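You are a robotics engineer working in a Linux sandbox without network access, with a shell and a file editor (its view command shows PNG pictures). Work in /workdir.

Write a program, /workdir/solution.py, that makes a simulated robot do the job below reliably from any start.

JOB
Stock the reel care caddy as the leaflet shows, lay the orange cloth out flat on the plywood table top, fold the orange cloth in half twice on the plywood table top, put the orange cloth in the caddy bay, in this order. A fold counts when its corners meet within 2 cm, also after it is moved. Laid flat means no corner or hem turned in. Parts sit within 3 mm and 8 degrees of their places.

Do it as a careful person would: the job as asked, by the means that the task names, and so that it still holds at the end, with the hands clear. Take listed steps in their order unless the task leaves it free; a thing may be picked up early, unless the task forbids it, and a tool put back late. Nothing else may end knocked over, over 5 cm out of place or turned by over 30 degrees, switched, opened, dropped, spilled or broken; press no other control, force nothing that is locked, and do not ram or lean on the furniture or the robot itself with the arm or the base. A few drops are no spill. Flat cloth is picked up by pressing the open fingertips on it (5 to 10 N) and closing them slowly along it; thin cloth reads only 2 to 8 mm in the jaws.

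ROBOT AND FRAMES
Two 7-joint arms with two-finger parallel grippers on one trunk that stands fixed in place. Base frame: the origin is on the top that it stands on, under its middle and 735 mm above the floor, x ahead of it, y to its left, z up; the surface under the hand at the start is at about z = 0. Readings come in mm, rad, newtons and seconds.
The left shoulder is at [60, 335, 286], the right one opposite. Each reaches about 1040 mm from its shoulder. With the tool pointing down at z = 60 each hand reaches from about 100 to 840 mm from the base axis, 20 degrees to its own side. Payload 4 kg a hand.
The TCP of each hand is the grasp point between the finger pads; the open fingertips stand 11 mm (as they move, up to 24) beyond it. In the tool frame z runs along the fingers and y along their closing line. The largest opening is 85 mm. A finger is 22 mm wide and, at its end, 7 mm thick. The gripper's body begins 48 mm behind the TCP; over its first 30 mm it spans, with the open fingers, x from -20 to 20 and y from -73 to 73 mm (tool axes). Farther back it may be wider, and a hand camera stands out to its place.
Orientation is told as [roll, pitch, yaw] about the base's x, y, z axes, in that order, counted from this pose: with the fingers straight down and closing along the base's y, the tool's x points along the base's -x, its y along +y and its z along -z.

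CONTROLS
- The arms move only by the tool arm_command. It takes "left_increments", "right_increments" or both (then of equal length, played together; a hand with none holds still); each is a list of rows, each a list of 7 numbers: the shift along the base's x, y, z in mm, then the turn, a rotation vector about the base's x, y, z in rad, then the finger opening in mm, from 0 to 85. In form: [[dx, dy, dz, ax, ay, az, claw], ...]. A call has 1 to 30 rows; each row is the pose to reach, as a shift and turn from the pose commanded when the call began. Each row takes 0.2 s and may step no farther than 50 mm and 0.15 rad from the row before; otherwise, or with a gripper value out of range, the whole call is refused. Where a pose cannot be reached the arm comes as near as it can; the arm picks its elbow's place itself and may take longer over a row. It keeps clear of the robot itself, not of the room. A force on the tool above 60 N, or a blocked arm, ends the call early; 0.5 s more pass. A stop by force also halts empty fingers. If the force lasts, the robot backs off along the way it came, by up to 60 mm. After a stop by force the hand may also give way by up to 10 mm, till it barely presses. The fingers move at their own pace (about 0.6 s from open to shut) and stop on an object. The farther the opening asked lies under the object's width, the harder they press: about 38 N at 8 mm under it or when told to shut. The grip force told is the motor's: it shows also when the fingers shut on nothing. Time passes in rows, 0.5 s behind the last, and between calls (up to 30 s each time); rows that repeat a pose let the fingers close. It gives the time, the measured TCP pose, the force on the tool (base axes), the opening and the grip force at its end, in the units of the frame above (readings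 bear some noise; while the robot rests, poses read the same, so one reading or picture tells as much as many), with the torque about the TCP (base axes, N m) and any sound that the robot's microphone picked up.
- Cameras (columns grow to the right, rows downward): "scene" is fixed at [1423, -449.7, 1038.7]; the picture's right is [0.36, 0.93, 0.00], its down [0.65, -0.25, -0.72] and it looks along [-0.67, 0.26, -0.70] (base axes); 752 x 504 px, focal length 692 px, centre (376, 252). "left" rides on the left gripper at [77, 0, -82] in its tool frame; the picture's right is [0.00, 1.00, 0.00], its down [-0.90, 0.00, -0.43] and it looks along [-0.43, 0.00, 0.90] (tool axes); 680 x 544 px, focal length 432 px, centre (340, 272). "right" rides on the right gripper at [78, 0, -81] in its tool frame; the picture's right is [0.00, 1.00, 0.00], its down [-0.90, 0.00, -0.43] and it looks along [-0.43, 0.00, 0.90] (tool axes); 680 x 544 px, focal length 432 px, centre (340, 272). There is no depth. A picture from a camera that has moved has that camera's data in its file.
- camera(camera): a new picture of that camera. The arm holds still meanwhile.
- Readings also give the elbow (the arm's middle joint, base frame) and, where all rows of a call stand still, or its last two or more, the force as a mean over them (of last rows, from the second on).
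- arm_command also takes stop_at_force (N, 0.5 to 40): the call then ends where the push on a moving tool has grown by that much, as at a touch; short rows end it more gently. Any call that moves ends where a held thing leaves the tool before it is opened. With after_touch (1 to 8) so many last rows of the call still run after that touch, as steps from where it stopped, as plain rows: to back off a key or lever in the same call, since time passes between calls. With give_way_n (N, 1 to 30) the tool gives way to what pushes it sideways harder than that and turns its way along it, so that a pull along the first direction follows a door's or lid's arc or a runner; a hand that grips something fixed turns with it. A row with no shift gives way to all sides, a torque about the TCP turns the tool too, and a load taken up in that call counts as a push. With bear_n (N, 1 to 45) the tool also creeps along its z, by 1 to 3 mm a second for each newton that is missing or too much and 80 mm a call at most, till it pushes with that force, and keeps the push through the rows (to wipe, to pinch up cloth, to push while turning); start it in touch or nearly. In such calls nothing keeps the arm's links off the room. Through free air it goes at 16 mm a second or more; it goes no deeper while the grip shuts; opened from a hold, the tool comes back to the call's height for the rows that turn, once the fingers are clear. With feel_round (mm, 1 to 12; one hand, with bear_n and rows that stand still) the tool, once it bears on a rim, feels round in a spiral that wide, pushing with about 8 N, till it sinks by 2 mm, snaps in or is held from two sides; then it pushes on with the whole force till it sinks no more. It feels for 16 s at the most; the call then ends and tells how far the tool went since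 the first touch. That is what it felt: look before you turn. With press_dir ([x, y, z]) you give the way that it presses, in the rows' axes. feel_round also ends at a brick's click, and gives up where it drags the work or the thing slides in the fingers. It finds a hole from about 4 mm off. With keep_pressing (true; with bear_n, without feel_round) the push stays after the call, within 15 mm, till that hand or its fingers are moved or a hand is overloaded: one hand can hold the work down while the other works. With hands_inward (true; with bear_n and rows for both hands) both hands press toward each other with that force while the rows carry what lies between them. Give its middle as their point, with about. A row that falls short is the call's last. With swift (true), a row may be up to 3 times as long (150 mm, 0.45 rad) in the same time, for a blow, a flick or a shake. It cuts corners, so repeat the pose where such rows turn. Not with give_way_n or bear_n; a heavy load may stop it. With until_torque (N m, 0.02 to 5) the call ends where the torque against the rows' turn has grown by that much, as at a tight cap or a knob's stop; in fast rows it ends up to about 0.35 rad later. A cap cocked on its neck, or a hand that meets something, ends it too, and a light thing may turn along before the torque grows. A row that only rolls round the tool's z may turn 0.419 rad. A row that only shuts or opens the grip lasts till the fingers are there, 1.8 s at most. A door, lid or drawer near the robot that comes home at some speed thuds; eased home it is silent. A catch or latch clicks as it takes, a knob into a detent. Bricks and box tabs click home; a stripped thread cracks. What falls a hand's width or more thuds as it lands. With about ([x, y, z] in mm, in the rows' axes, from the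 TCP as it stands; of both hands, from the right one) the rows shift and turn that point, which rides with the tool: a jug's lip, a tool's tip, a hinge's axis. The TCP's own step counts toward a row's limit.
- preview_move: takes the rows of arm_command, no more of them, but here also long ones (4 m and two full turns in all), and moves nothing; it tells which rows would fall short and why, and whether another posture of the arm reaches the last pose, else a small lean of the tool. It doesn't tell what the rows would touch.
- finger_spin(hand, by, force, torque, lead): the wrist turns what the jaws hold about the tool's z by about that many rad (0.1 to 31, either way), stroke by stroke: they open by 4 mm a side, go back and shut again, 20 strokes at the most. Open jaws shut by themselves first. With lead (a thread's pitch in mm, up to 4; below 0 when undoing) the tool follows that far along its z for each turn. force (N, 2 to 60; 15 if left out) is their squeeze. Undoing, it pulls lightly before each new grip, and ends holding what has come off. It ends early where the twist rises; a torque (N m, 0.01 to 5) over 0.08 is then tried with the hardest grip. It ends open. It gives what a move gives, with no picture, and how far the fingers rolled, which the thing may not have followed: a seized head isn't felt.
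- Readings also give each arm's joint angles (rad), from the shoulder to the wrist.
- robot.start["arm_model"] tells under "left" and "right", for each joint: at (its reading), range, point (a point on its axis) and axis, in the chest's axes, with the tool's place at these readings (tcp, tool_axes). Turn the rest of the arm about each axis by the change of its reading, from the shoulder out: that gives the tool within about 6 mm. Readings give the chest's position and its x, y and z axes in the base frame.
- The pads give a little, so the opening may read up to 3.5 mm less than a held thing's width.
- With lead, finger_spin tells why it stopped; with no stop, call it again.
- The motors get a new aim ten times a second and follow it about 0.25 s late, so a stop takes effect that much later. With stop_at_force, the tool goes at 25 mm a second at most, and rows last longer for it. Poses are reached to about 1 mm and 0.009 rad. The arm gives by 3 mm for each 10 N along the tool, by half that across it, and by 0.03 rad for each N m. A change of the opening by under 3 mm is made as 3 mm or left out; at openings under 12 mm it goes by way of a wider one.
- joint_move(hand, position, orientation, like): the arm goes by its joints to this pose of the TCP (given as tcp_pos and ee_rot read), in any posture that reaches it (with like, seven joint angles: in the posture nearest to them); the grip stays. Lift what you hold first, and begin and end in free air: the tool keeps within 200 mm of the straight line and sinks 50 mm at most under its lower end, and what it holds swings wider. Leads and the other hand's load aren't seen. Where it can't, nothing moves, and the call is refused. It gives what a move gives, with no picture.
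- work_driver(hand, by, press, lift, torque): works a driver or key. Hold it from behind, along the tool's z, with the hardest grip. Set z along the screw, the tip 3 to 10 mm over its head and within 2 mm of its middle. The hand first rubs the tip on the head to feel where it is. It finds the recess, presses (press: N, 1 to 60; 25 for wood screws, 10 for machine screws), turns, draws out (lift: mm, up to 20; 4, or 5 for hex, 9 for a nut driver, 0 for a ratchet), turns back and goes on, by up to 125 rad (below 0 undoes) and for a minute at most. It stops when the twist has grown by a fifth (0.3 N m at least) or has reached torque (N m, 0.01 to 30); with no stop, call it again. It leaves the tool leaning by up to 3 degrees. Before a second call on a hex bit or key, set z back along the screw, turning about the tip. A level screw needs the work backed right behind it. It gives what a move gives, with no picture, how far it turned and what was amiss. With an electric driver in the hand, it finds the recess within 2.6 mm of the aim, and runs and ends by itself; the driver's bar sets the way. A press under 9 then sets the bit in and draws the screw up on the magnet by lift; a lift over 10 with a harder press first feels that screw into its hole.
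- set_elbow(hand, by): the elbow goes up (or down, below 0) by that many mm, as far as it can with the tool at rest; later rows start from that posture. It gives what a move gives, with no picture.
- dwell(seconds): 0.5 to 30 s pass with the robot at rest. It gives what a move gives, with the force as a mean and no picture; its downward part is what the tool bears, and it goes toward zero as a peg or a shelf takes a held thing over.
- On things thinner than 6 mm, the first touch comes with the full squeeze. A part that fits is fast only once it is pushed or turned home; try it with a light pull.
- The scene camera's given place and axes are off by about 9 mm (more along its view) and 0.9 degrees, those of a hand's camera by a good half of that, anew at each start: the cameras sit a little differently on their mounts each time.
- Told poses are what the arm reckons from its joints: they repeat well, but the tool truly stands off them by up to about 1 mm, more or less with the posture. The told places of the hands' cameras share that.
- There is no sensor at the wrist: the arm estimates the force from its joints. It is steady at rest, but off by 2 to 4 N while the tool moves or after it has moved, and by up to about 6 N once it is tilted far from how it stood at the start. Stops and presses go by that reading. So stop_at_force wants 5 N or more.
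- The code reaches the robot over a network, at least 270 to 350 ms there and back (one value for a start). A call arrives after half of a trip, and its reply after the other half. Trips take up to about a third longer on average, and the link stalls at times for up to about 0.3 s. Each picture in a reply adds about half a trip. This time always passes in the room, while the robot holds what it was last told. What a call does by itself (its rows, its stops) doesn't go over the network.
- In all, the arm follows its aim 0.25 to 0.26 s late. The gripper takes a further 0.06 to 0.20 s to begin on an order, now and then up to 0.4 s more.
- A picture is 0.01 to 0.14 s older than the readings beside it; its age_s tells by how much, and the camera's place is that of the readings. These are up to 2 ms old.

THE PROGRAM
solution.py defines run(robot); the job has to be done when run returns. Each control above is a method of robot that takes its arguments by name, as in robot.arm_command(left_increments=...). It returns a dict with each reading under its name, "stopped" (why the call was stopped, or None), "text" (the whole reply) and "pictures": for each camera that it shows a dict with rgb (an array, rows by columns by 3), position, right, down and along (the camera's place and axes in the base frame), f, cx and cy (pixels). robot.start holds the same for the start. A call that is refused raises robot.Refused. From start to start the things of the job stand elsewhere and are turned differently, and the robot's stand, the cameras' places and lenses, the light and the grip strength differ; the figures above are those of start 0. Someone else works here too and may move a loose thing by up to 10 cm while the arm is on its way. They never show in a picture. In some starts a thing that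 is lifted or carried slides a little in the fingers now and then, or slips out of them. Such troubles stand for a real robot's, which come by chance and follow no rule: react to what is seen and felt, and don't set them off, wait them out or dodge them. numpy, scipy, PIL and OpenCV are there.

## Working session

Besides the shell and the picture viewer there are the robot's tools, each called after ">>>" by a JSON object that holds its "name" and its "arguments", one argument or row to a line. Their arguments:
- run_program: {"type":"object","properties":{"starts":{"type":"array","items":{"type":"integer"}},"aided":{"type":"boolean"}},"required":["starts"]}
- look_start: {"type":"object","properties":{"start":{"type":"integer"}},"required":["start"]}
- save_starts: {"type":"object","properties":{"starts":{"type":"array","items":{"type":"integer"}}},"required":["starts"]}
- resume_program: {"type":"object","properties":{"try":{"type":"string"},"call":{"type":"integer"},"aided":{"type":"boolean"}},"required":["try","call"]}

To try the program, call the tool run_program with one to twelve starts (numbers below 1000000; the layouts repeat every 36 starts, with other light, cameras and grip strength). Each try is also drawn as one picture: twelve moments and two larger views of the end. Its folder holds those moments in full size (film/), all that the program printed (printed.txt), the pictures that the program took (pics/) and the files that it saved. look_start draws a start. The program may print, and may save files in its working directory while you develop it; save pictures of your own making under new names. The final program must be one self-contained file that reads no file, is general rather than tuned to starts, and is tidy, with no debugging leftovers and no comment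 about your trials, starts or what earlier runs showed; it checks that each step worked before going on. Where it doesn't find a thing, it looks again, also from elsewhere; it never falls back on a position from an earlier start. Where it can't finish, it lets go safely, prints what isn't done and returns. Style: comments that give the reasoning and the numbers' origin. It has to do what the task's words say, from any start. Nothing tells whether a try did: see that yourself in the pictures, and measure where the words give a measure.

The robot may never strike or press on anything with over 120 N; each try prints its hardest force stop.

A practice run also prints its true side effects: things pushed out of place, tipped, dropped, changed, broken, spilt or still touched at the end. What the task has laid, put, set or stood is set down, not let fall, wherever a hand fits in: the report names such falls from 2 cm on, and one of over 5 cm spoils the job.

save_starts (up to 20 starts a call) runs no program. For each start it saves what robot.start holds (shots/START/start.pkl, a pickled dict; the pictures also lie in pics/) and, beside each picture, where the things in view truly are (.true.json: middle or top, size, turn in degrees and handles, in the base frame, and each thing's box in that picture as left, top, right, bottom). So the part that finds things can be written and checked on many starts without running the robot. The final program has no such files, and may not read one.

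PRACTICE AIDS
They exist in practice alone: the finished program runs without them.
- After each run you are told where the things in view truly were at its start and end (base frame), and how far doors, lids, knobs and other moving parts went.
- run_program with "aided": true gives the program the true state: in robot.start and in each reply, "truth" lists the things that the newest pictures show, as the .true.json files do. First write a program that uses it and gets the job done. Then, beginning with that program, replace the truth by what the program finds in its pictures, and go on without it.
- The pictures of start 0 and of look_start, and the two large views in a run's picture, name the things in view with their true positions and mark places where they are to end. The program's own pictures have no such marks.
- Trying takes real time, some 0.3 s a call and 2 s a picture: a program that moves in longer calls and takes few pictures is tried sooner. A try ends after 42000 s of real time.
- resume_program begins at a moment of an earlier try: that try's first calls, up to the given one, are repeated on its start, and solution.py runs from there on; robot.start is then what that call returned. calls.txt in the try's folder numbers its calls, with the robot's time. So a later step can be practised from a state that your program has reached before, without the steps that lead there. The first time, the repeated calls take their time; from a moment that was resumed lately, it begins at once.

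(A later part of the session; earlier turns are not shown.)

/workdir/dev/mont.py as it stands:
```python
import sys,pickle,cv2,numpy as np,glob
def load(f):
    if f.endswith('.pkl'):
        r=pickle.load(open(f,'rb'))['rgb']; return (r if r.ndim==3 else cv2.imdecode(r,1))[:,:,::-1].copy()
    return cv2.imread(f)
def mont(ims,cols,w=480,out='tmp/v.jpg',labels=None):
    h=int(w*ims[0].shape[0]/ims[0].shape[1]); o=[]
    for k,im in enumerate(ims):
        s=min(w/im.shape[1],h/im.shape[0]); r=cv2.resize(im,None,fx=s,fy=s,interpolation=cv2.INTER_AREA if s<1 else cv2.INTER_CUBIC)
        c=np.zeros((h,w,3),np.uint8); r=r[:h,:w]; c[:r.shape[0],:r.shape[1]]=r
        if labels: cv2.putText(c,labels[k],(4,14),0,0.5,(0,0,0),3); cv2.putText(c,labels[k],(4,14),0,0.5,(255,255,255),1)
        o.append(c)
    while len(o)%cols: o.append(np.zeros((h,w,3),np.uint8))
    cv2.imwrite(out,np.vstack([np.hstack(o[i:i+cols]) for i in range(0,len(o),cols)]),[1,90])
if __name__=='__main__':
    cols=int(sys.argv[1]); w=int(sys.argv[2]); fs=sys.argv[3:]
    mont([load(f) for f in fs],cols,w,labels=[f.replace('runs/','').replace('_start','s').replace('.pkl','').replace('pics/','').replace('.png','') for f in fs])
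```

```bash
cd /workdir; cat src/10_head.py src/20_view.py src/25_arms.py src/70_outline.py
```

```text
"""Stock the reel care caddy, spread the orange cloth, fold it twice and lay it in the bay.

Lengths are in mm and angles in rad unless a name says degrees. Caddy coordinates are
(u, v, z): from the caddy's middle, u along the rack toward its smallest hole, v toward
the rack and the leaflet behind it, z up from the table.
"""
import contextlib
import functools
import itertools
from collections import namedtuple

import cv2
import numpy as np
from scipy.ndimage import (binary_fill_holes, distance_transform_edt, gaussian_filter1d,
                           map_coordinates, maximum_filter1d)
from scipy.optimize import least_squares, minimize
from scipy.spatial.transform import Rotation as Rot

UP = np.array([0.0, 0.0, 1.0])
HANDS = ("left", "right")


class Trouble(Exception):
    """A step can't be finished; the text says what is missing."""


def unit(v):
    v = np.asarray(v, float)
    return v / np.maximum(np.linalg.norm(v, axis=-1, keepdims=True), 1e-9)


def dist(a, b):
    return float(np.linalg.norm(np.asarray(a, float) - np.asarray(b, float)))


def at(p, z):
    """The point over p at the height z."""
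    return np.array([p[0], p[1], z], float)


def heading(v):
    return float(np.arctan2(v[1], v[0]))


def toward(angle):
    return np.array([np.cos(angle), np.sin(angle), 0.0])


def wrap(angle, period=2 * np.pi):
    return (angle + period / 2) % period - period / 2


def turn(angle):
    c, s = np.cos(angle), np.sin(angle)
    return np.array([[c, -s, 0.0], [s, c, 0.0], [0.0, 0.0, 1.0]])


def to_base(pose, points):
    """Points of a frame that lies at pose (x, y, yaw) on the table, in the base frame."""
    return np.asarray(points, float) @ turn(pose[2]).T + at(pose, 0)


def from_base(pose, points):
    return (np.asarray(points, float) - at(pose, 0)) @ turn(pose[2])


def fit_line(points):
    """Middle, direction (from the first point to the last) and scatter of the points."""
    middle = points.mean(0)
    _, spread, axes = np.linalg.svd(points - middle, full_matrices=False)
    return (middle, axes[0] * np.sign(axes[0] @ (points[-1] - points[0])),
            spread[1] / np.sqrt(len(points)))


def grid(centre, half, step, z):
    """Level grid of points: rows run along y, columns along x."""
    x, y = np.meshgrid(*(np.arange(-h, h + step / 2, step) for h in half))
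    return np.stack([x + centre[0], y + centre[1], np.full(x.shape, float(z))], -1)


# ---------------------------------------------------------------------------- pictures

class View:
    """One picture of a hand camera. mount (shift, turn) corrects the camera's told place."""

    def __init__(self, picture, mount):
        self.rgb, self.f = picture["rgb"], picture["f"]
        self.middle = np.array([picture["cx"], picture["cy"]]) - 0.5
        axes = np.column_stack([picture[k] for k in ("right", "down", "along")])
        self.told = np.array(picture["position"], float), Rot.from_matrix(axes).as_matrix()
        self.place(mount)
        # In logarithms, light and colour cast are offsets and drop out of differences.
        self.log = np.log(cv2.GaussianBlur(self.rgb.astype(np.float32), (0, 0), 0.8) + 6)
        self.grey = self.log.mean(2)
        self.slopes = [cv2.Sobel(self.log, cv2.CV_32F, *order) / 8 for order in ((1, 0), (0, 1))]

    def place(self, mount):
        p, R = self.told
        self.p, self.R = p + R @ mount[:3], R @ Rot.from_rotvec(mount[3:]).as_matrix()
        return self

    def project(self, points):
        q = (np.asarray(points, float) - self.p) @ self.R
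        return self.middle + self.f * q[..., :2] / np.maximum(q[..., 2:], 1e-3)

    def on_level(self, pixels, z):
        """Where the rays through these pixels meet the level z."""
        flat = (np.asarray(pixels, float) - self.middle) / self.f
        ray = np.concatenate([flat, np.ones(flat.shape[:-1] + (1,))], -1) @ self.R.T
        return self.p + ray * (z - self.p[2]) / ray[..., 2:]

    def sees(self, pixels):
        """False outside the picture and behind the wide-open fingers and the palm."""
        u, v = pixels[..., 0], pixels[..., 1]
        height, width = self.grey.shape
        side, low = np.abs(u - self.middle[0]) / self.f, (v - self.middle[1]) / self.f
        fingers = (low > 0.07) & (side > 0.24) & (side < 0.43 + low) | (low > 0.58)
        return (u > 3) & (u < width - 4) & (v > 3) & (v < height - 4) & ~fingers

    def sample(self, image, pixels):
        flat = pixels.reshape(-1, 2).astype(np.float32)
        rows = np.resize(flat, (len(flat) // 1000 + 1, 1000, 2))   # remap wants a table
        out = cv2.remap(image, rows, None, cv2.INTER_LINEAR, borderMode=cv2.BORDER_REPLICATE)
        out = out.reshape((-1,) + image.shape[2:])[:len(flat)]
        return out.reshape(pixels.shape[:-1] + image.shape[2:])

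    def tones(self, reference):
        """Red over green, green over blue and brightness, each against a reference colour."""
        r, g, b = cv2.split(self.log - reference.astype(np.float32))
        return cv2.merge([r - g, g - b, (r + g + b) / 3])


# ---------------------------------------------------------------------------- the arms

# A pose is [x, y, z, facing, lean x, lean y, opening]: facing is the heading of the tool's
# x (the camera's side), lean the way and the angle that the fingers point off plumb.
SHOULDER = {"left": np.array([60.0, 335.0, 286.0]), "right": np.array([60.0, -335.0, 286.0])}
WRIST_BACK = 310.0      # from the TCP back to the wrist's centre, by the arm model
LONGEST = 712.0         # shoulder to wrist; the straight arm has 735 and is singular there
SHORTEST = 255.0        # the elbow's limit allows 243
CAMERA, CAMERA_PITCH = np.array([77.5, 0.0, -81.5]), 0.445
WIDE = 85.0
DOWN_AXES = np.diag([-1.0, 1.0, -1.0])   # the tool's axes at roll = pitch = yaw = 0


def pose_at(p, facing, lean=(0, 0), opening=WIDE):
    return np.array([p[0], p[1], p[2], facing, lean[0], lean[1], opening], float)


def changed(pose, z=None, opening=None, by=(0, 0, 0)):
    pose = pose + [*by, 0, 0, 0, 0]
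    pose[2] = pose[2] if z is None else z
    pose[6] = pose[6] if opening is None else opening
    return pose


def leaning(pose):
    return cv2.Rodrigues(np.array([pose[5], -pose[4], 0.0]))[0]


def axes_of(pose):
    c, s = np.cos(pose[3]), np.sin(pose[3])
    return leaning(pose) @ np.array([[c, s, 0.0], [s, -c, 0.0], [0.0, 0.0, -1.0]])


def pose_of(p, R, opening):
    """The pose that has the tool's axes R."""
    pose = pose_at(p, 0, unit(R[:2, 2]) * np.arccos(np.clip(-R[2, 2], -1, 1)), opening)
    pose[3] = heading(leaning(pose).T @ R[:, 0])
    return pose


def wrist_of(pose):
    return pose[:3] - WRIST_BACK * axes_of(pose)[:, 2]


def tip_drop(pose):
    """How far the fingertips' lowest corner lies under the TCP; they advance as they close."""
    x, y, z = axes_of(pose)[2]
    return -z * (24 - 13 * (max(pose[6] - 10, 0) / 75) ** 2) + 11 * abs(x) + (pose[6] / 2 + 7) * abs(y)


def outward(hand, p):
    """Level direction from the hand's shoulder to the point."""
    return unit(at(p[:3] - SHOULDER[hand], 0))


def least_lean(hand, p, way):
    """The least lean toward way that keeps the wrist in reach (cosine rule); inf if none does."""
    d = p[:3] - SHOULDER[hand]
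    need = (d @ d + WRIST_BACK ** 2 - LONGEST ** 2) / (2 * WRIST_BACK)
    most = np.hypot(d @ way, d[2])
    if need > most:
        return np.inf
    return max(0.0, np.arcsin(max(need / most, -1.0)) - np.arctan2(-d[2], d @ way))


def reaching(hand, pose):
    """The pose, leaning away from the shoulder by as much more as the arm needs to get there."""
    way = outward(hand, pose)
    for extra in np.arange(0, 1.3, 0.02):
        tried = pose + [0, 0, 0, 0, *(extra * way[:2]), 0]
        if dist(wrist_of(tried), SHOULDER[hand]) <= LONGEST + 0.5:
            break
    return tried


def unwound(hand, poses):
    """The poses with their facings counted from the far side: the last joint has its stop where
    the camera faces the shoulder, so the hand must never turn past there."""
    poses = np.array(poses)
    out = np.array([heading(outward(hand, pose)) for pose in poses])
    poses[:, 3] = out + wrap(poses[:, 3] - out)
    return poses


def parking(hand):
    return pose_at((380, np.sign(SHOULDER[hand][1]) * 400, 450), 0)


class Rig:
    """Both arms and their cameras, moved by absolute poses."""

    def __init__(self, robot):
        self.robot, self.read = robot, robot.start
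        self.opening = dict.fromkeys(HANDS, WIDE)
        self.mount = {hand: np.zeros(6) for hand in HANDS}

    def width(self, hand):
        return self.read[hand + "_gripper_width"]

    def force(self, hand):
        return np.array(self.read[hand + "_force"], float)

    def pose(self, hand):
        R = Rot.from_euler("xyz", self.read[hand + "_ee_rot"]).as_matrix() @ DOWN_AXES
        return pose_of(self.read[hand + "_tcp_pos"], R, self.opening[hand])

    def note(self, reply):
        self.read = {**self.read, **reply}
        return reply["stopped"]

    def move(self, ways, step=45.0, **options):
        """Pass through each hand's poses, in step with the other; gives why it stopped."""
        # One more row at the end lets the arm come to rest before it is read.
        knots = {hand: unwound(hand, [self.pose(hand), *way, way[-1]]) for hand, way in ways.items()}
        counts = 1
        for knot in knots.values():
            change = np.diff(knot, axis=0)
            angle = np.abs(change[:, 3]) + np.linalg.norm(change[:, 4:6], axis=1)
            shift = np.linalg.norm(change[:, :3], axis=1)
            counts = np.maximum(counts, np.ceil(np.maximum(shift / step, angle / 0.13)))
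        rows = {hand: [changed(a + (b - a) * (k + 1) / n, opening=b[6])
                       for a, b, n in zip(knot, knot[1:], counts) for k in range(int(n))]
                for hand, knot in knots.items()}
        for first in range(0, int(counts.sum()), 30):
            call, openings = {}, dict(self.opening)
            for hand, poses in rows.items():
                now, poses = self.pose(hand), poses[first:first + 30]
                call[hand + "_increments"] = [
                    [*(pose[:3] - now[:3]).tolist(),
                     *Rot.from_matrix(axes_of(pose) @ axes_of(now).T).as_rotvec().tolist(),
                     float(pose[6])] for pose in poses]
                self.opening[hand] = poses[-1][6]
            try:
                stopped = self.note(self.robot.arm_command(**call, **options))
            except self.robot.Refused as refusal:   # the call before has fallen short
                self.opening = openings
                return str(refusal)
            if stopped:
                return stopped
        return None

    def go(self, hand, *poses, **options):
        return self.move({hand: poses}, **options)

    def feel_down(self, hand, pose, force):
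        """Go to the pose till something is touched; True if it was reached."""
        # The force is reckoned from the joints and jumps at times: a real touch stops it twice.
        return not (self.go(hand, pose, stop_at_force=force)
                    and (self.force(hand)[2] > 5 or self.go(hand, pose, stop_at_force=force)))

    def unwind(self, hand):
        """Park by the joints, with the elbow up and the wrist in the middle of its range."""
        pose = parking(hand)
        angles = Rot.from_matrix(axes_of(pose) @ DOWN_AXES).as_euler("xyz")
        # It is refused while the other arm is in the way.
        with contextlib.suppress(self.robot.Refused):
            self.note(self.robot.joint_move(hand=hand, position=pose[:3].tolist(),
                                            orientation=angles.tolist(),
                                            like=[0, 0.3, 0, 1.3, 0, 1.4, 0]))

    def raise_elbow(self, hand, height):
        sunk = height - self.read[hand + "_elbow"][2]
        if sunk > 30:
            with contextlib.suppress(self.robot.Refused):
                self.note(self.robot.set_elbow(hand=hand, by=float(sunk)))

    def wait(self, seconds):
        self.note(self.robot.dwell(seconds=seconds))

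    def look(self, hand):
        reply = self.robot.camera(camera=hand)
        self.note(reply)
        return View(reply["pictures"][hand], self.mount[hand])


# -------------------------------------------------------------------- seeing the cloth

SIDE = 310.0            # the cloth's side, measured as it lies flat

# A point of the outline: the way into the cloth there, and how much it is like a true corner.
Corner = namedtuple("Corner", "point inward score")


def crossing(a, b):
    """Where two level lines, each (point, direction, ...), meet."""
    return a[0] + a[1] * np.cross(b[0] - a[0], b[1])[2] / (np.cross(a[1], b[1])[2] + 1e-9)


def border_of(quad, count):
    return np.concatenate([np.linspace(a, b, count, endpoint=False)
                           for a, b in zip(quad, np.roll(quad, -1, 0))])


class Outline:
    """The cloth as it lies, seen from above at one cell a millimetre."""

    def __init__(self, cells, mask, whole):
        self.origin, self.whole, self.area = cells[0, 0], whole, float(mask.sum())
        self.centre = cells[mask].mean(0)
        self.depth = distance_transform_edt(mask) - distance_transform_edt(~mask)
        border = cv2.findContours(mask.astype(np.uint8), cv2.RETR_EXTERNAL,
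                                  cv2.CHAIN_APPROX_NONE)[0][0][::-1, 0]
        border = gaussian_filter1d(cells[border[:, 1], border[:, 0]], 1.5, axis=0, mode="wrap")
        length = np.cumsum(np.linalg.norm(border - np.roll(border, 1, 0), axis=1))
        steps = np.arange(length[0], length[-1], 1.0)
        # Counterclockwise, a point each millimetre.
        self.border = np.column_stack([np.interp(steps, length, c) for c in border.T])

    def inside(self, points):
        """How far the points lie inside the outline."""
        index = (points - self.origin)[..., 1::-1]
        return map_coordinates(self.depth, index.reshape(-1, 2).T, order=1,
                               mode="nearest").reshape(index.shape[:-1])

    def corners(self):
        """The outline's tips. A true corner is sharp and square, between straight hems; or it
        ends a narrow point of bunched cloth, while a fold makes a wide one."""
        border, found = self.border, []
        before, after = (unit(s * (np.roll(border, -s * 22, 0) - border)) for s in (-1, 1))
        bend = np.arctan2(np.cross(before, after)[:, 2], (before * after).sum(1))
        for i in np.flatnonzero((bend > 0.45) & (bend == maximum_filter1d(bend, 45, mode="wrap"))):
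            a, b = (fit_line(border.take(i + s * np.arange(5, 38), 0, mode="wrap")) for s in (-1, 1))
            misfit = [np.arcsin(a[1] @ b[1]) / 0.3, max(a[2], b[2]) / 1.5,
                      dist(crossing(a, b), border[i]) / 8]
            arms = unit(border.take([i - 70, i + 70], 0, mode="wrap") - border[i])
            spread = np.arctan2(np.cross(arms[1], arms[0])[2], arms[0] @ arms[1]) % (2 * np.pi)
            found.append(Corner(border[i], unit(a[1] + b[1]),
                                1 / (1 + np.square(misfit).sum()) - 0.35 * (spread - np.pi / 2)))
        return found

    def quad(self):
        """The four-cornered figure that fits the outline, counterclockwise."""
        box = cv2.boxPoints(cv2.minAreaRect(self.border[:, :2].astype(np.float32)))
        quad = np.array([at(p, self.origin[2]) for p in box])
        for _ in range(2):
            lines = []
            for a, b in zip(quad, np.roll(quad, -1, 0)):
                marks = np.linspace(a, b, 50)[4:-4]
                nearest = np.linalg.norm(marks[:, None] - self.border, axis=2).argmin(1)
                lines.append(fit_line(self.border[nearest]))
            quad = np.array([crossing(lines[k - 1], lines[k]) for k in range(4)])
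        return quad

    def square(self, front):
        """The corners that the cloth would have if all of it lay flat; None if it is far from
        that. If it is too short, the hem toward front is taken to be the one turned in."""
        quad = self.quad()
        quad = np.roll(quad, -np.argmax((quad + np.roll(quad, -1, 0)) @ front), 0)
        for near, far in ((0, 3), (1, 2)):
            if SIDE - 60 < dist(quad[near], quad[far]) < SIDE - 16:
                quad[near] = quad[far] + unit(quad[near] - quad[far]) * (SIDE - 4)
        sides = np.linalg.norm(quad - np.roll(quad, -1, 0), axis=1)
        askew = abs(dist(quad[0], quad[2]) - dist(quad[1], quad[3]))
        return quad if np.abs(sides - SIDE).max() < 16 and askew < 45 else None

    def lack_at(self, point):
        """From the outline out to the point; nothing if the cloth covers it."""
        nearest = self.border[np.linalg.norm(self.border - point, axis=1).argmin()]
        return (point - nearest) * (self.inside(point) < 0)

    def excess(self, long, short):
        """By how much the outline is longer, wider and more askew than a rectangle of that size."""
        quad = self.quad()
        sides = np.linalg.norm(quad - np.roll(quad, -1, 0), axis=1)
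        sides = np.roll(sides, int(sides[::2].sum() < sides[1::2].sum()))
        return np.append(sides - [long, short] * 2, (dist(quad[0], quad[2]) - dist(quad[1], quad[3])) / 2)


def box_corners(low, high):
    return np.array(list(itertools.product(*zip(low, high))), float)


def see_cloth(bench, hand, view, centre, least=0.08):
    """The largest patch on the table that is much redder than the plywood, or None."""
    cells = grid(centre, (400, 400), 1.0, min(floor_under(bench.frame(), at(centre, 0)), BAY_Z) + 2)
    pixels = view.project(cells)

    def behind(box):
        covered = np.zeros(view.grey.shape, np.float32)
        hull = view.project(to_base(bench.caddy[hand], box_corners(box[0] - 2, box[1] + 2)))
        cv2.fillConvexPoly(covered, cv2.convexHull(hull.clip(-9999, 9999).astype(np.int32)), 1.0)
        return view.sample(covered, pixels) > 0.5

    room, seen, caddy = bench.room_at(cells), view.sees(pixels), behind(WALLS)
    table = seen & (room > 10) & ~caddy
    if table.sum() < 2.5 * least * SIDE ** 2:
        return None
    tones = view.sample(view.tones(bench.white[hand]), pixels)
    red, yellow, _ = np.moveaxis(tones - np.percentile(tones[table], 25, axis=0), -1, 0)
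    # The cloth is 0.33 redder than the plywood; its border is half way up. The caddy's wood is
    # as red, but only 0.15 yellower where the cloth is 0.45.
    mask = ((red > 0.18) & seen & ~behind(RACK)
            & np.where(caddy, cv2.GaussianBlur(yellow, (0, 0), 1.5) > 0.32, room > -30))
    mask = cv2.morphologyEx(mask.astype(np.uint8), cv2.MORPH_OPEN, np.ones((3, 3), np.uint8))
    labels = cv2.connectedComponents(mask, connectivity=4)[1]
    mask = binary_fill_holes(labels == np.bincount(labels[(mask > 0) & ((room > 0) | caddy)],
                                                   minlength=2).argmax())
    if not least < mask.sum() / SIDE ** 2 < 1.5:
        return None
    rim = cv2.dilate(mask.astype(np.uint8), np.ones((5, 5), np.uint8)) > 0
    whole = seen[rim].all() and not (rim[[0, -1]].any() or rim[:, [0, -1]].any())
    return Outline(cells, mask, whole)


def landed_corner(view, outline, corner, trail, aside):
    """Marks on the hem and on the side of a corner that should lie there, from the view past
    the fingers that hold the upper layer. trail leads into the cloth, aside out of it."""
    def marks(starts, way):
        rays = starts[:, None] + np.arange(-55, 56)[:, None] * way
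        first = (outline.inside(rays) > 0).argmax(1)
        found = rays[np.arange(len(rays)), first]
        return found[(first > 0) & view.sees(view.project(found - 5 * way))]

    hem = marks(corner - np.outer(np.arange(40, 85, 5), aside), trail)
    if len(hem) < 6:
        return None
    back = np.median((hem - corner) @ trail)
    side = marks(corner + np.outer(back + np.arange(12, 35, 4), trail), -aside)
    return (hem, np.median(side, 0)) if len(side) > 3 else None
```

```bash
cd /workdir; cat src/75_plan.py src/82_spread.py
```

```text
# ------------------------------------------------------- planning to hang and lay the cloth

PINCH = 40.0            # opening of a pinch; it takes half of that up into the jaws
PINCH_INSET = 27.0      # from a corner along its hem: nearer, the pinch leaves the corner creased

# One way to hang the cloth from two pinches and lay it down: the span between them, how far
# behind them it comes to lie, its length then, how much farther back its lower hem lands, and the
# pinches' path (behind and over their last place). Down a slope the hem trails from its first
# touch, and the drag pulls it straight. For the fold they pass over the lower half, and come back.
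Drape = namedtuple("Drape", "span behind length landing path")
SPREAD = Drape(200.0, 295.0, SIDE, 40.0, ((375, 323), (315, 273), (55, 40), (15, 18), (0, 14)))
FOLD = Drape(220.0, 146.0, SIDE / 2, -85.0, ((-110, 320), (-79, 280), (154, 145), (135, 128),
                                             (90, 103), (45, 62), (12, 25), (0, 14)))

# Where the held line comes to rest: its middle, its heading, and the way the cloth trails.
Lane = namedtuple("Lane", "middle heading trail")
Spot = namedtuple("Spot", "cost point closing")


def fingertip(pose):
    """The spot that the shut fingers pinch: of leaning ones it is toward their lower edge."""
    x, _, z = axes_of(pose).T
    return pose[:3] + 24 * z - 8 * np.clip(x[2] / 0.15, -1, 1) * x


def tips_at(point, facing, lean, opening=0.0):
    pose = pose_at(point, facing, lean, opening)
    return changed(pose, by=point - fingertip(pose))


def touching(point, facing, lean, opening):
    """The pose whose fingertips just touch one layer of cloth there."""
    pose = tips_at(point, facing, lean, opening)
    return changed(pose, z=point[2] + 1 + tip_drop(pose))


def toward_each_other(poses):
    """For each hand, the part along its jaws of the way toward the other hand."""
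    middle = np.mean([pose[:3] for pose in poses.values()], 0)
    jaws = {hand: at(axes_of(pose)[:, 1], 0) for hand, pose in poses.items()}
    return {hand: jaws[hand] * (jaws[hand] @ unit(at(middle - pose[:3], 0))) for hand, pose in poses.items()}


def workable(bench, poses, margin=8):
    return (all(can_take(hand, pose) and bench.clearance(hand, pose) > margin
                for hand, pose in poses.items()) and (len(poses) < 2 or gap_between(poses) > 6))


def cheapest(options, count=None):
    return sorted(options, key=lambda option: option[0])[:count]


def least_cost(options, most):
    return min([most, *(option[0] for option in options)])


def pinch_poses(bench, hand, spots, sides=(-1, 1)):
    """(cost, pose) of pinches there. Both fingertips must touch, so they lean only sideways."""
    options = []
    for (cost, point, closing), side in itertools.product(spots, sides):
        facing = closing + side * np.pi / 2
        floors = floor_under(bench.frame(), point + np.outer([-1, 0, 1], toward(closing)) * (PINCH / 2 + 14))
        if (twist(hand, pose_at(point, facing)) < TWIST and dist(point[:2], SHOULDER[hand][:2]) < 940
                and floors.max() == floors.min() < RACK_Z):
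            for lean in np.radians(np.arange(-42, 43, 7)):
                pose = touching(at(point, floors[0]), facing, toward(facing) * lean, PINCH)
                # Bench.clearance takes the bay as filled to the brim.
                if workable(bench, {hand: changed(pose, by=UP * RACK_Z * (floors[0] > 0))}, 4):
                    options.append((cost + 3 * lean ** 2 + 0.03 * twist(hand, pose) ** 2, pose))
    return cheapest(options)


def pinch_pairs(bench, ends, count, sides=(-1, 1)):
    """The cheapest (cost, poses by hand) for a hand at one of the spots of each end."""
    pairs = []
    for order in (ends, ends[::-1]):
        left, right = (pinch_poses(bench, *job, sides)[:16] for job in zip(HANDS, order))
        pairs += [(a[0] + b[0], dict(zip(HANDS, (a[1], b[1])))) for a in left for b in right]
    return list(itertools.islice((pair for pair in cheapest(pairs) if gap_between(pair[1]) > 12), count))


def corner_spots(outline, corner, partner, offset):
    """Pinches that far from the tip along its hem, with both fingertips on the cloth."""
    hem = max((turn(side * np.pi / 4) @ corner.inward for side in (-1, 1)),
              key=lambda hem: hem @ (partner - corner.point))
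    wanted = corner.point + hem * offset
    points, spots = grid(wanted, (45, 45), 3, 0).reshape(-1, 3), []
    for turned in np.radians(np.arange(-90, 90, 22.5)):
        closing = heading(hem) + turned
        pads = np.array([toward(closing) * s * (PINCH / 2 + 5) + toward(closing + np.pi / 2) * t
                         for s in (-1, 0, 1) for t in (-10, 10)])
        good = points[(outline.inside(points[:, None] + pads) > 2).all(1)]
        if len(good):
            away = np.linalg.norm(good - wanted, axis=1)
            # A ridge along the hem would leave the hem creased under; one across it doesn't.
            spots.append(Spot(away.min() / 30 + 2 * abs(turned), good[away.argmin()], closing))
    return spots


def hem_pinches(bench, quad, outline=None):
    """Pinch pairs at the ends of the quad's first hem, with the cameras turned off the cloth."""
    along, ends = unit(at(quad[1] - quad[0], 0)), []
    for corner, way in ((quad[0], along), (quad[1], -along)):
        # 13 mm inside the hem, the whole width of the fingertips is on the cloth.
        points = [at(corner, 0) + way * (PINCH_INSET + more) + np.cross(UP, along) * (13 + more / 2)
                  for more in range(0, 30, 2)]
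        covered = (p for p in points if outline is None or outline.inside(p - way * (PINCH / 2 + 3)) > 2)
        ends.append([Spot(0, next(covered, points[-1]), heading(along))])
    return pinch_pairs(bench, ends, 2, (-1,))


def each_hem(quad):
    return [np.roll(quad, k, 0) for k in range(4)]


def laid_quad(lane, drape):
    """The corners as the cloth lies then, counterclockwise."""
    return rectangle(lane.middle + lane.trail * (drape.behind - drape.length), lane.trail, drape.length, SIDE)


def rectangle(hem, axis, length, width):
    """The corners, counterclockwise, beginning with the two of the hem whose middle is given."""
    return to_base([*hem[:2], heading(axis)],
                   [[s * length, t * width / 2, 0] for s, t in ((0, 1), (0, -1), (1, -1), (1, 1))])


def laying(lane, drape):
    return [(lane.middle + lane.trail * back + UP * up, lane.heading) for back, up in drape.path]


class Hold:
    """The hands on the cloth as one frame. A rigid hold keeps the leans of its pinches and only
    nods about their line; otherwise the hands lean as little as they can."""

    def __init__(self, poses, rigid=True):
        self.hands, self.rigid = list(poses), rigid
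        tips = np.array([fingertip(pose) for pose in poses.values()])
        self.middle, self.span = at(tips.mean(0), 0), dist(tips[0, :2], tips[-1, :2])
        self.heading = heading(tips[-1] - tips[0]) if self.span else poses[self.hands[0]][3]
        self.facings = [pose[3] - self.heading for pose in poses.values()]
        self.leans = [turn(-self.heading) @ at(pose[4:6], 0) * rigid for pose in poses.values()]

    def poses(self, middle, angle):
        """The hands' poses with the pinches' middle there and their line at that heading."""
        along, across = toward(angle), toward(angle + np.pi / 2)
        for apart in [0] if self.rigid else np.arange(0, 0.9, 0.08):
            poses = {}
            for hand, side, facing, lean in zip(self.hands, (-1, 1), self.facings, self.leans):
                point = middle + along * side * self.span / 2
                way = outward(hand, point)
                way = across * np.sign(across @ way) if self.rigid else way
                for extra in np.arange(0, 1.3, 0.05):
                    pose = tips_at(point, angle + facing, turn(angle) @ lean + way * extra - along * side * apart)
                    if dist(wrist_of(pose), SHOULDER[hand]) <= LONGEST:
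                        break
                poses[hand] = pose
            if len(poses) < 2 or gap_between(poses) > 12:
                break
        return poses

    def turns_over(self, body, lane):
        """1 if cloth that lies toward body from the pinches is turned over in that lane, else -1."""
        return -np.cross(toward(self.heading), body)[2] * np.cross(toward(lane.heading), lane.trail)[2]

    def way_to(self, bench, lane, drape):
        """The (middle, heading) places from the pinches up, over and down the lane; or None."""
        last = self.heading + wrap(lane.heading - self.heading)
        down = laying(lane._replace(heading=last), drape)
        over = [(self.middle + at(down[0][0] - self.middle, 0) * t, self.heading + (last - self.heading) * t)
                for t in np.linspace(0, 1, 7)]

        def brushes(places):
            return bench.over_tall_things(np.array([p + toward(angle) * SIDE * t for p, angle in places
                                                    for t in np.linspace(-0.5, 0.5, 7)]))

        z = drape.path[0][1] + 15 + TALLEST * brushes(over[1:])
        way = ([(at(self.middle, up), self.heading) for up in (40, z / 2)]
               + [(at(p, z), angle) for p, angle in over] + down)
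        checks = [down[-1], *down[:3], way[5], way[2], (at(lane.middle, 130), last)]   # and to leave
        if brushes(down[:3]) or not all(workable(bench, self.poses(*place), 4) for place in checks):
            return None
        return way


class Lanes:
    """The places where cloth can be laid in one way, best first. then(lane) is the cost of
    taking it up from there for the next step."""

    def __init__(self, bench, drape, then):
        self.bench, self.drape, self.then = bench, drape, functools.cache(lambda k: then(self.all[k][1]))
        middles = bench.cells[::4, ::4].reshape(-1, 3)
        middles, self.all = middles[bench.cloth_room(middles) > 25], []
        # From the left hand's pinch to the right hand's is the base's -y, give or take 105 degrees.
        for angle, side in itertools.product(np.radians(np.arange(-195, 16, 15)), (-1, 1)):
            trail = np.cross(UP, toward(angle)) * side
            quad = laid_quad(Lane(np.zeros(3), angle, trail), drape)
            room, landing = (bench.cloth_room(middles[:, None] + border_of(quad, 5) + trail * back).min(1)
                             for back in (0, drape.landing))
            cost = np.maximum(60 - np.minimum(room, landing + 15), 0) / 20 + 100 * (room < 28) + 100 * (landing < 15)
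            for hand, end in zip(HANDS, (-0.5, 0.5)):
                # With the fingers plumb an arm reaches 720 mm; in the air it may lean for more.
                for back, easy in ((0, 700), (drape.path[0][0], 840)):
                    point = middles + toward(angle) * end * drape.span + trail * back
                    reach = np.linalg.norm((point - SHOULDER[hand])[:, :2], axis=1)
                    cost += (np.maximum(np.maximum(reach - easy, 430 - reach), 0) / 130) ** 2
                cost += (np.linalg.norm((middles + quad.mean(0) - SHOULDER[hand])[:, :2], axis=1) / 800) ** 4
            self.all += [(cost[k], Lane(middles[k], angle, trail)) for k in np.argsort(cost)[:10] if cost[k] < 15]
        self.all = cheapest(self.all)

    def best(self, hold, extra=lambda lane: 0):
        """(cost, lane, way) of the best one that these hands can follow; extra is a further cost."""
        best = 50.0, None, None
        for cost, k in cheapest((cost + 0.25 * abs(wrap(lane.heading - hold.heading)) + extra(lane), k)
                                for k, (cost, lane) in enumerate(self.all)):
            if cost > best[0] - 0.3:
                break
            way = hold.way_to(self.bench, self.all[k][1], self.drape)
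            if way and cost + self.then(k) < best[0]:
                best = cost + self.then(k), self.all[k][1], way
        return best


def fold_plans(bench, lanes, quad, outline=None):
    """(cost, quad, poses, lane, way) to fold the cloth from the quad's first hem. The lower half
    lands face down, so that the pinched face is outside and the fingers aren't folded in."""
    plans = []
    for cost, poses in hem_pinches(bench, quad, outline):
        hold = Hold(poses)
        hold.span -= PINCH
        extra, lane, way = lanes.best(hold, lambda lane: 100 * (hold.turns_over(axis_of(quad), lane) > 0))
        if lane:
            return [(cost + extra, quad, poses, lane, way)]
    return plans


def fold_places(bench, lanes):
    """(cost, quad) of places from which the flat cloth can be folded, also if it lies a bit off."""
    middles, leans, places = bench.cells[::2, ::2].reshape(-1, 3), np.radians(np.arange(-42, 43, 7)), []
    middles = middles[bench.cloth_room(middles) > 20]
    for angle in np.radians(np.arange(0, 360, 15)):
        axis = toward(angle)
        quad = rectangle(np.zeros(3), axis, SIDE, SIDE)
        wrists = (WRIST_BACK + 24) * (np.outer(np.cos(leans), UP) + np.outer(np.sin(leans), axis))

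        def strain(hand, corner):
            pinches = middles + corner * (1 - 2 * PINCH_INSET / SIDE) + axis * 13
            spans = np.linalg.norm(pinches[:, None] + wrists - SHOULDER[hand], axis=2)
            return np.where(spans < LONGEST, 3 * leans ** 2 + np.maximum(spans - LONGEST + 30, 0) / 15, 100).min(1)

        room = bench.cloth_room(middles[:, None] + border_of(quad, 8)).min(1)
        cost = np.minimum(*(sum(map(strain, HANDS, ends)) for ends in (quad[:2], quad[1::-1])))
        cost += np.maximum(35 - room, 0) / 15 + 100 * (room < 12)
        for k in np.argsort(cost)[:60:6]:
            plans = fold_plans(bench, lanes, middles[k] + quad) if cost[k] < 10 else []
            if plans:
                places.append((cost[k] + plans[0][0], middles[k] + quad))
                break
    return cheapest(places, 5)


# ----------------------------------------------------------------- spreading the cloth

PATIENCE = 2400.0       # seconds after which no new attempt is begun


class Spreading(Handling):
    """Lays the cloth out flat, where it can be taken up for the first fold."""

    def __init__(self, rig, bench):
        super().__init__(rig, bench)
        self.front = UP       # the way to the hem that was held last, if any
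        self.chance = np.random.default_rng(0)   # so that a choice that fails isn't repeated
        self.lanes = Lanes(bench, SPREAD, lambda lane: least_cost(
            [pair for hem in each_hem(laid_quad(lane, SPREAD)) for pair in hem_pinches(bench, hem)], 5))

    def stretch(self, hold):
        """Move the hands apart till the cloth between them is taut."""
        rig, along, widest = self.rig, toward(hold.heading), 1.3 * SIDE
        for _ in range(8):
            hold.span = widest
            rig.move({hand: [pose] for hand, pose in hold.poses(hold.middle, hold.heading).items()},
                     22, stop_at_force=6)
            hold.span = dist(*(fingertip(rig.pose(hand)) for hand in HANDS))
            pull = (rig.force("left") - rig.force("right")) @ along / 2
            if pull > 2.5 or hold.span > widest - 5 or not all(map(self.holding, HANDS)):
                break
        hold.span -= 4 + 2 * max(pull, 0)   # the arms give by about 1 mm a newton each

    def lay(self, hold, way, lane):
        """Follow the way that Hold.way_to gave, or its end; its last five places are the lane."""
        self.carry(hold, way[:-4])
        self.rig.wait(0.5)   # till it hangs still
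        self.carry(hold, way[-4:], 18)
        self.spot, self.front = laid_quad(lane, SPREAD).mean(0), -lane.trail

    def spread_plans(self, outline, flip):
        """Ways to hang the cloth from two tips, best first: neighbouring true corners are best.
        flip is the merit of laying it with its other face up."""
        pairs, plans = [], []
        for a, b in itertools.combinations(outline.corners(), 2):
            apart = dist(a.point, b.point) / SIDE
            merit = a.score + b.score + 0.7 * min(apart, 1) - 8 * max(apart - 1.03, 0)
            pairs += [(self.chance.normal(0, 0.05) - merit, a, b)] * (apart > 0.4)
        for flaw, a, b in cheapest(pairs):
            if flaw + 0.15 > least_cost(plans, np.inf):
                break
            ends = [corner_spots(outline, a, b.point, PINCH_INSET), corner_spots(outline, b, a.point, PINCH_INSET)]
            for cost, poses in pinch_pairs(self.bench, ends, 2):
                hold = Hold(poses, False)
                hold.span, body = max(hold.span, 220), (outline.centre - hold.middle) / 80

                def over(lane):
                    return np.clip(hold.turns_over(body, lane), -1, 1)

                extra, lane, way = self.lanes.best(hold, lambda lane: abs(flip) - flip * over(lane))
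                if lane:
                    plans.append((flaw + 0.1 * cost + 0.05 * extra, poses, lane, way, over(lane)))
        return cheapest(plans)

    def spread(self, outline, flip):
        """Hang the cloth from two pinches, stretch it and lay it down."""
        plans = self.spread_plans(outline, flip)
        if not plans:
            self.drag(outline)
            return
        _, poses, lane, way, turned_over = plans[0]
        hold = self.pinch(poses, False)
        if hold is None:
            return
        easiest = min(range(2, len(way) - 4), key=lambda k: max(
            dist(way[k][0], shoulder) for shoulder in SHOULDER.values()))
        self.carry(hold, way[:easiest + 1])
        if all(map(self.holding, HANDS)):
            self.stretch(hold)
        self.lay(hold, way[easiest:], lane)
        if turned_over > 0.3:
            self.withdraw(HANDS, 16, -30 * lane.trail)   # brushes the held hem forward
        else:
            self.smooth_out(HANDS)

    def drag(self, outline):
        """With one hand, hang the cloth from a tip and lay it where both arms reach it."""
        options = [(cost - 3 * corner.score, hand, pose) for corner in outline.corners() for hand in HANDS
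                   for cost, pose in pinch_poses(self.bench, hand, corner_spots(
                       outline, corner, outline.centre, 15))[:2]]
        for _, hand, pose in cheapest(options, 8):
            _, lane, way = self.lanes.best(Hold({hand: pose}, False))
            if lane:
                hold = self.pinch({hand: pose}, False)
                if hold:
                    self.lay(hold, way, lane)
                    self.withdraw([hand], PINCH)
                return
        raise Trouble("the cloth lies where no hand can pinch it")

    def sweep(self, point, lack):
        """Brush what is turned over there outward with the shut fingertips, and press it flat."""
        rig, out, options = self.rig, unit(lack), []
        ends = [point - lack * 2 - out * 30, point - out * 9]
        for hand, turned, far, tilt in itertools.product(HANDS, (0, -1, 1), np.arange(0, 1, 0.1), (0, 0.3)):
            lean = outward(hand, point) * far + out * tilt
            poses = [touching(at(p, 0), heading(outward(hand, point)) + turned, lean, 0) for p in ends]
            if all(workable(self.bench, {hand: changed(pose, by=UP * up)}, 2)
                   for pose in poses for up in (0, 40)):
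                options.append((far + tilt + 0.1 * abs(turned), hand, poses))
        for _, hand, (first, last) in cheapest(options, 1):
            if self.alone(hand, changed(first, by=40 * UP)):
                rig.go(hand, changed(first, by=6 * UP), changed(last, by=4 * UP), step=12)
                self.bear({hand: (0, out * 4)}, 5, 1)
                rig.go(hand, changed(rig.pose(hand), by=40 * UP))

    def tidy(self, outline):
        """Turn out the corners and hems of cloth that is nearly flat; gives its outline once it
        lies flat, else None."""
        def total(faults):
            return sum(np.linalg.norm(lack) for _, lack in faults)

        earlier = None
        # A crease springs back to 55 degrees when ironed, which leaves a corner 8 mm short.
        for allowed in (7, 12, 12):
            square = outline.square(self.front)
            if square is None:
                break
            faults = [(point, outline.lack_at(point)) for a, b in zip(square, np.roll(square, 1, 0))
                      for point in np.linspace(a, b, 5)[1:-1]]
            faults = [fault for fault in faults if total([fault]) > 12]
            # Seen aslant a raised corner seems to lie flat, so look at each from straight above.
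            for corner in square:
                if earlier is None or any(dist(corner, point) < 100 for point, _ in earlier):
                    fault = corner, (self.look_at(corner, 220) or outline).lack_at(corner)
                    faults += [fault] * int(total([fault]) > allowed)
            if not faults:
                return outline
            if earlier and total(faults) > total(earlier) - 8:
                break
            for fault in faults:
                self.sweep(*fault)
            outline, earlier = self.look(), faults
        return None

    def flatten(self, anew):
        """Spread the cloth till it lies flat, at least once if anew; gives its outline then."""
        if anew:
            self.spread(self.look(), -6.0)
        while self.rig.read["clock"] < PATIENCE:
            outline = self.look()
            if outline.square(self.front) is None:
                self.spread(outline, -6.0)
                continue
            flat = self.tidy(outline)
            if flat:
                return flat
            # What brushing doesn't turn out is tucked under, and must be brought to the top.
            self.spread(self.look(), 6.0)
        raise Trouble("the cloth doesn't come to lie flat")
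```

```bash
cd /workdir; cat dev/x8.py dev/l9.py dev/hook.py dev/raw.py dev/load.py; ls runs | tail -5; ls runs/045_start6
```

```text
import json
def ev(kind, **k):
    print('EV', json.dumps(dict(kind=kind, n=PROXY.n, t=round(RIG.read['clock']), **k), default=lambda x: np.round(x, 2).tolist()))
def cloth_now():
    t = PROXY.truth.get('orange cloth') or {}
    return dict(own=t.get('own_corners'), open=t.get('lies_open'), top=t.get('top_z'))
class TimeUp(BaseException): pass
LIMIT = 900
def wrapm(owner, name, after, before=None):
    f = owner[name] if isinstance(owner, dict) else getattr(owner, name)
    def g(*a, **k):
        if before: before(*a, **k)
        r = f(*a, **k)
        try: after(r, *a, **k)
        except Exception: traceback.print_exc(file=sys.stdout)
        return r
    owner.__setitem__(name, g) if isinstance(owner, dict) else setattr(owner, name, g)
def in_time(*a, **k):
    if RIG.read['clock'] > LIMIT: raise TimeUp()
_ri = Rig.__init__
def _rinit(self, robot):
    global RIG
    RIG = self; _ri(self, robot)
Rig.__init__ = _rinit
wrapm(Handling, 'look', lambda ol, *a, **k: ev('look', area=ol.area / SIDE ** 2, whole=bool(ol.whole), quad=ol.quad()[:, :2], **cloth_now()))
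def _plans(r, self, outline, flip):
    if r: c, poses, lane, way, over = r[0]; print("NOTE spread", round(c, 2), [(fingertip(q)[:2].round(), round(np.degrees(wrap(q[3] - Hold(poses).heading - np.pi / 2, np.pi)))) for q in poses.values()], lane, "over %.1f" % over)
wrapm(Spreading, 'spread_plans', _plans, in_time)
wrapm(Spreading, 'drag', lambda r, *a: print('NOTE drag'))
wrapm(Spreading, 'stretch', lambda r, s, hold: print('NOTE stretch', round(hold.span)))
wrapm(Spreading, 'sweep', lambda r, s, p, lack: print("NOTE sweep", p[:2].round(), lack[:2].round()))
wrapm(Spreading, 'tidy', lambda r, *a: ev('tidied', says=bool(r), **cloth_now()))
wrapm(Handling, 'pinch', lambda r, s, poses, *a: print('NOTE pinch', bool(r), [round(RIG.width(h), 1) for h in poses], [q.round(2).tolist() for q in poses.values()]))
wrapm(Handling, 'slide', lambda r, *a: print('NOTE slid', r and (r[0][:, :2].round().tolist(), round(r[1], 2))))
wrapm(Folding, 'landed_hem', lambda r, s, lane, w: ev('landed', hem=r, lane=[*lane.middle[:2], heading(lane.trail)], w=[RIG.width(h) for h in HANDS], **cloth_now()))
wrapm(Folding, 'to_the_edge', lambda r, s, *a: print('NOTE edge', r and (s.bench.overhang(r[0][:2]), r[1], r[2][-1], r[3][-1]), s.bench.edge))
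wrapm(Folding, 'by_the_faces', lambda r, *a: print('NOTE faces', r))
wrapm(globals(), 'well_folded', lambda r, ol, L: ev('folded', ok=bool(r), L=L, excess=ol.excess(L, SIDE / 2), area=ol.area / SIDE ** 2, **cloth_now()))
wrapm(Folding, 'first_fold', lambda r, *a: ev('fold1', ok=bool(r)))
wrapm(Folding, 'second_fold', lambda r, *a: ev('fold2', ok=bool(r)))
wrapm(Folding, 'stow', lambda r, *a: ev('stowed', ok=bool(r), **cloth_now()))
wrapm(Bench, 'follow_caddy', lambda r, *a: print('follow_caddy', r))
def dev_run(robot):
    rig, steps = Rig(robot), list(STEPS); bench = survey(rig); ev('surveyed')
    try: Stocking(rig, bench).stock(); ev('stocked')
    except Exception: traceback.print_exc(file=sys.stdout); ev('stockfail'); let_go_safely(rig)
    save_state(rig, bench)
    try: put_cloth_away(rig, bench, steps); ev('done')
    except TimeUp: ev('timeup')
    finally: save_state(rig, bench, 'state_end.pkl')
    travel_both(rig, bench, {hand: parking(hand) for hand in HANDS})
def dev_run(robot):
    rig = Rig(robot); bench = load_state(rig, '/workdir/runs/033_start6/state.pkl'); save_state(rig, bench)
    for hand in HANDS: rig.opening[hand] = 85.0 if rig.width(hand) > 80 else 0.0 if rig.width(hand) < 12 else rig.width(hand)
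    unwind_both(rig)
    try: Stocking(rig, bench).stock(); ev('stocked')
    except Exception: traceback.print_exc(file=sys.stdout); ev('stockfail'); let_go_safely(rig)
    save_state(rig, bench); bench.map_room(); F = Folding(rig, bench); F.spot = np.array([772., -95, 0])
    for k in range(2):
        done = F.first_fold(F.look())
        if done: break
    done = done and F.second_fold(done); done = done and F.stow(done); save_state(rig, bench, 'state_end.pkl')
    travel_both(rig, bench, {hand: parking(hand) for hand in HANDS})


# ======================= dev harness
import sys, os, time, pickle, traceback
np.set_printoptions(precision=2, suppress=True, linewidth=200)
class _Proxy:
    def __init__(s, robot):
        s.r, s.start, s.Refused, s.n, s.np, s.t0 = robot, robot.start, robot.Refused, 0, 0, time.time(); s.truth = {}
        s.keep(robot.start)
    def keep(s, rep):
        for t in rep.get('truth') or []: s.truth[t['name']] = t
    def __getattr__(s, name):
        f = getattr(s.r, name)
        def call(**kw):
            s.n += 1
            try: rep = f(**kw)
            except s.Refused as e:
                print('  #REFUSED', name, e); s.n -= 1; raise
            s.keep(rep)
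            if name == 'camera':
                cam = kw['camera']; s.last = rep['pictures'][cam]; pic = dict(s.last); s.np += 1
                pic['truth'] = rep.get('truth'); pic['cam'] = cam; pic['read'] = {k: v for k, v in rep.items() if k not in ('pictures', 'truth')}
                pic['rgb'] = cv2.imencode('.jpg', np.ascontiguousarray(pic['rgb']), [1, 97, cv2.IMWRITE_JPEG_SAMPLING_FACTOR, 0x111111])[1]
                pickle.dump(pic, open('c%03d.pkl' % s.n, 'wb')); print('  #%d picture %s' % (s.n, cam))
            elif name != 'preview_move':
                hands = [h for h in HANDS if h + '_increments' in kw or kw.get('hand') == h] or []
                opts = {k: v for k, v in kw.items() if 'increments' not in k and k not in ('hand', 'position', 'orientation', 'like')}
                o = '  #%d %.0fs/%.0fr %s %s' % (s.n, rep.get('clock', 0), time.time() - s.t0, name if name != 'arm_command' else '', opts or '')
                for h in hands:
                    o += ' | %s %s F%s w%.1f g%.0f q3,5,6,7 %s ez%d' % (h[0], np.round(rep[h + '_tcp_pos'], 1), np.round(rep[h + '_force']).astype(int), rep[h + '_gripper_width'], rep[h + '_grip_force'], np.round(np.array(rep[h + '_joint angles'])[[2, 4, 5, 6]], 1), rep[h + '_elbow'][2])
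                if rep.get('stopped'): o += ' STOP: ' + rep['stopped'][:110]
                for l in rep.get('text', '').split('\n'):
                    if any(w in l.lower() for w in ('sound', 'heard', 'thud', 'short', 'felt', 'note')): o += ' TXT: ' + l[:160]
                print(o)
            return rep
        return call
_run = run
def run(robot):
    global PROXY
    out = sys.stdout; sys.stdout = open('log.txt', 'w', buffering=1); PROXY = _Proxy(robot)
    try: (dev_run if 'dev_run' in globals() else _run)(PROXY)
    except Exception:
        traceback.print_exc(file=sys.stdout); print(traceback.format_exc()[-300:], file=out)
    sys.stdout = out
def save_state(rig, bench, name='state.pkl'):
    pickle.dump(dict(mount=rig.mount, bench=vars(bench)), open(name, 'wb'))
def load_state(rig, path):
    d = pickle.load(open(path, 'rb')); rig.mount = d['mount']; bench = Bench(); vars(bench).update(d['bench']); return bench
_survey = survey
def survey(rig):
    bench = _survey(rig); save_state(rig, bench)
    print('survey', bench.caddy, bench.leaflet, rig.mount)
    return bench
def _show(x):
    if isinstance(x, Sighting): return 'S(%s %s %.2f)' % (np.round(x.foot, 1), np.round(x.axis, 2), x.score)
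    if isinstance(x, Part): return x.name
    if isinstance(x, (float, np.floating)): return '%.2f' % x
    if isinstance(x, (tuple, list)): return '(' + ', '.join(map(_show, x[:6])) + ')'
    if isinstance(x, np.ndarray): return str(np.round(x, 2)) if x.size < 13 else 'arr'
    if isinstance(x, (str, int, bool, np.bool_, type(None))): return str(x)
    return '.'
def trace(owner, name, args=True):
    f = owner[name] if isinstance(owner, dict) else getattr(owner, name)
    def g(*a, **k):
        t = time.process_time(); r = f(*a, **k)
        print('%s(%s) -> %s [%.1fs]' % (name, ', '.join(x for x in map(_show, a) if x not in ('.', 'arr')) if args else '', _show(r), time.process_time() - t)); return r
    owner.__setitem__(name, g) if isinstance(owner, dict) else setattr(owner, name, g)
for _n in ('find_in_grip', 'fit_freely', 'find_standing', 'find_lying', 'in_its_hole'): trace(globals(), _n)
for _n in ('take', 'insert', 'stand_at'): trace(Stocking, _n)
_fr = fit_rack
def fit_rack(view, pose, free_height=False):
    r = _fr(view, pose, free_height); print('fit_rack %.2f' % r[0], np.round((r[1] - pose) * [1, 1, 100], 2)); return r
"""raw.py run cols width n...: raw pictures side by side"""
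exec(open('/workdir/dev/load.py').read())
d='runs/'+sys.argv[1]; cols,w=int(sys.argv[2]),int(sys.argv[3]); ims=[]
for n in sys.argv[4:]:
    p=pic_of(f'{d}/c{int(n):03d}.pkl'); im=p['rgb']
    if p['cam']=='scene':
        t=[x for x in p['truth'] if x['name']=='orange cloth'][0]; q=np.array(t['centre'])+[0,0,30]-p['position']; u,v=[int(c+p['f']*(q@p[k])/(q@p['along'])) for c,k in((p['cx'],'right'),(p['cy'],'down'))]
        im=cv2.getRectSubPix(np.ascontiguousarray(im),(225,180),(u,v))
    im=cv2.resize(im,(w,int(w*.8))); cv2.putText(im,n,(3,14),0,0.5,(0,0,0),1); ims.append(im)
while len(ims)%cols: ims.append(ims[0]*0)
cv2.imwrite('tmp/v.jpg',np.vstack([np.hstack(ims[k:k+cols]) for k in range(0,len(ims),cols)])[...,::-1],[1,88])
import glob,pickle,time,os,sys
for f in sorted(glob.glob('/workdir/src/[1-8]*.py')): exec(compile(open(f).read(),f,'exec'))
np.set_printoptions(precision=2,suppress=True,linewidth=190)
def pic_of(path):
    p=pickle.load(open(path,'rb'))
    if p['rgb'].ndim<3: p['rgb']=cv2.imdecode(p['rgb'],1)
    return p
def state_of(d):
    s=pickle.load(open(d+'/state.pkl','rb')); b=Bench(); vars(b).update(s['bench']); return s['mount'],b
def view_of(d,n):
    m,b=state_of(d); p=pic_of(f'{d}/c{n:03d}.pkl'); return View(p,m.get(p['cam'],np.zeros(6))),p,b
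sys.path.insert(0,'/workdir/dev')
from mont import mont
041_start6
042_start6
043_start6
044_start6
045_start6
c004.pkl
c006.pkl
c008.pkl
c011.pkl
c014.pkl
c020.pkl
c022.pkl
c025.pkl
c028.pkl
c034.pkl
c036.pkl
c039.pkl
c042.pkl
c048.pkl
c050.pkl
c053.pkl
c056.pkl
c062.pkl
c064.pkl
c067.pkl
c070.pkl
c076.pkl
c078.pkl
c081.pkl
c084.pkl
c090.pkl
c092.pkl
c095.pkl
c098.pkl
c102.pkl
c108.pkl
c110.pkl
c112.pkl
c114.pkl
c123.pkl
c124.pkl
c130.pkl
c132.pkl
c140.pkl
c150.pkl
c152.pkl
c160.pkl
c167.pkl
c178.pkl
c180.pkl
calls.txt
film
film.png
log.txt
pics
printed.txt
solution.py
state.pkl
state_end.pkl
```

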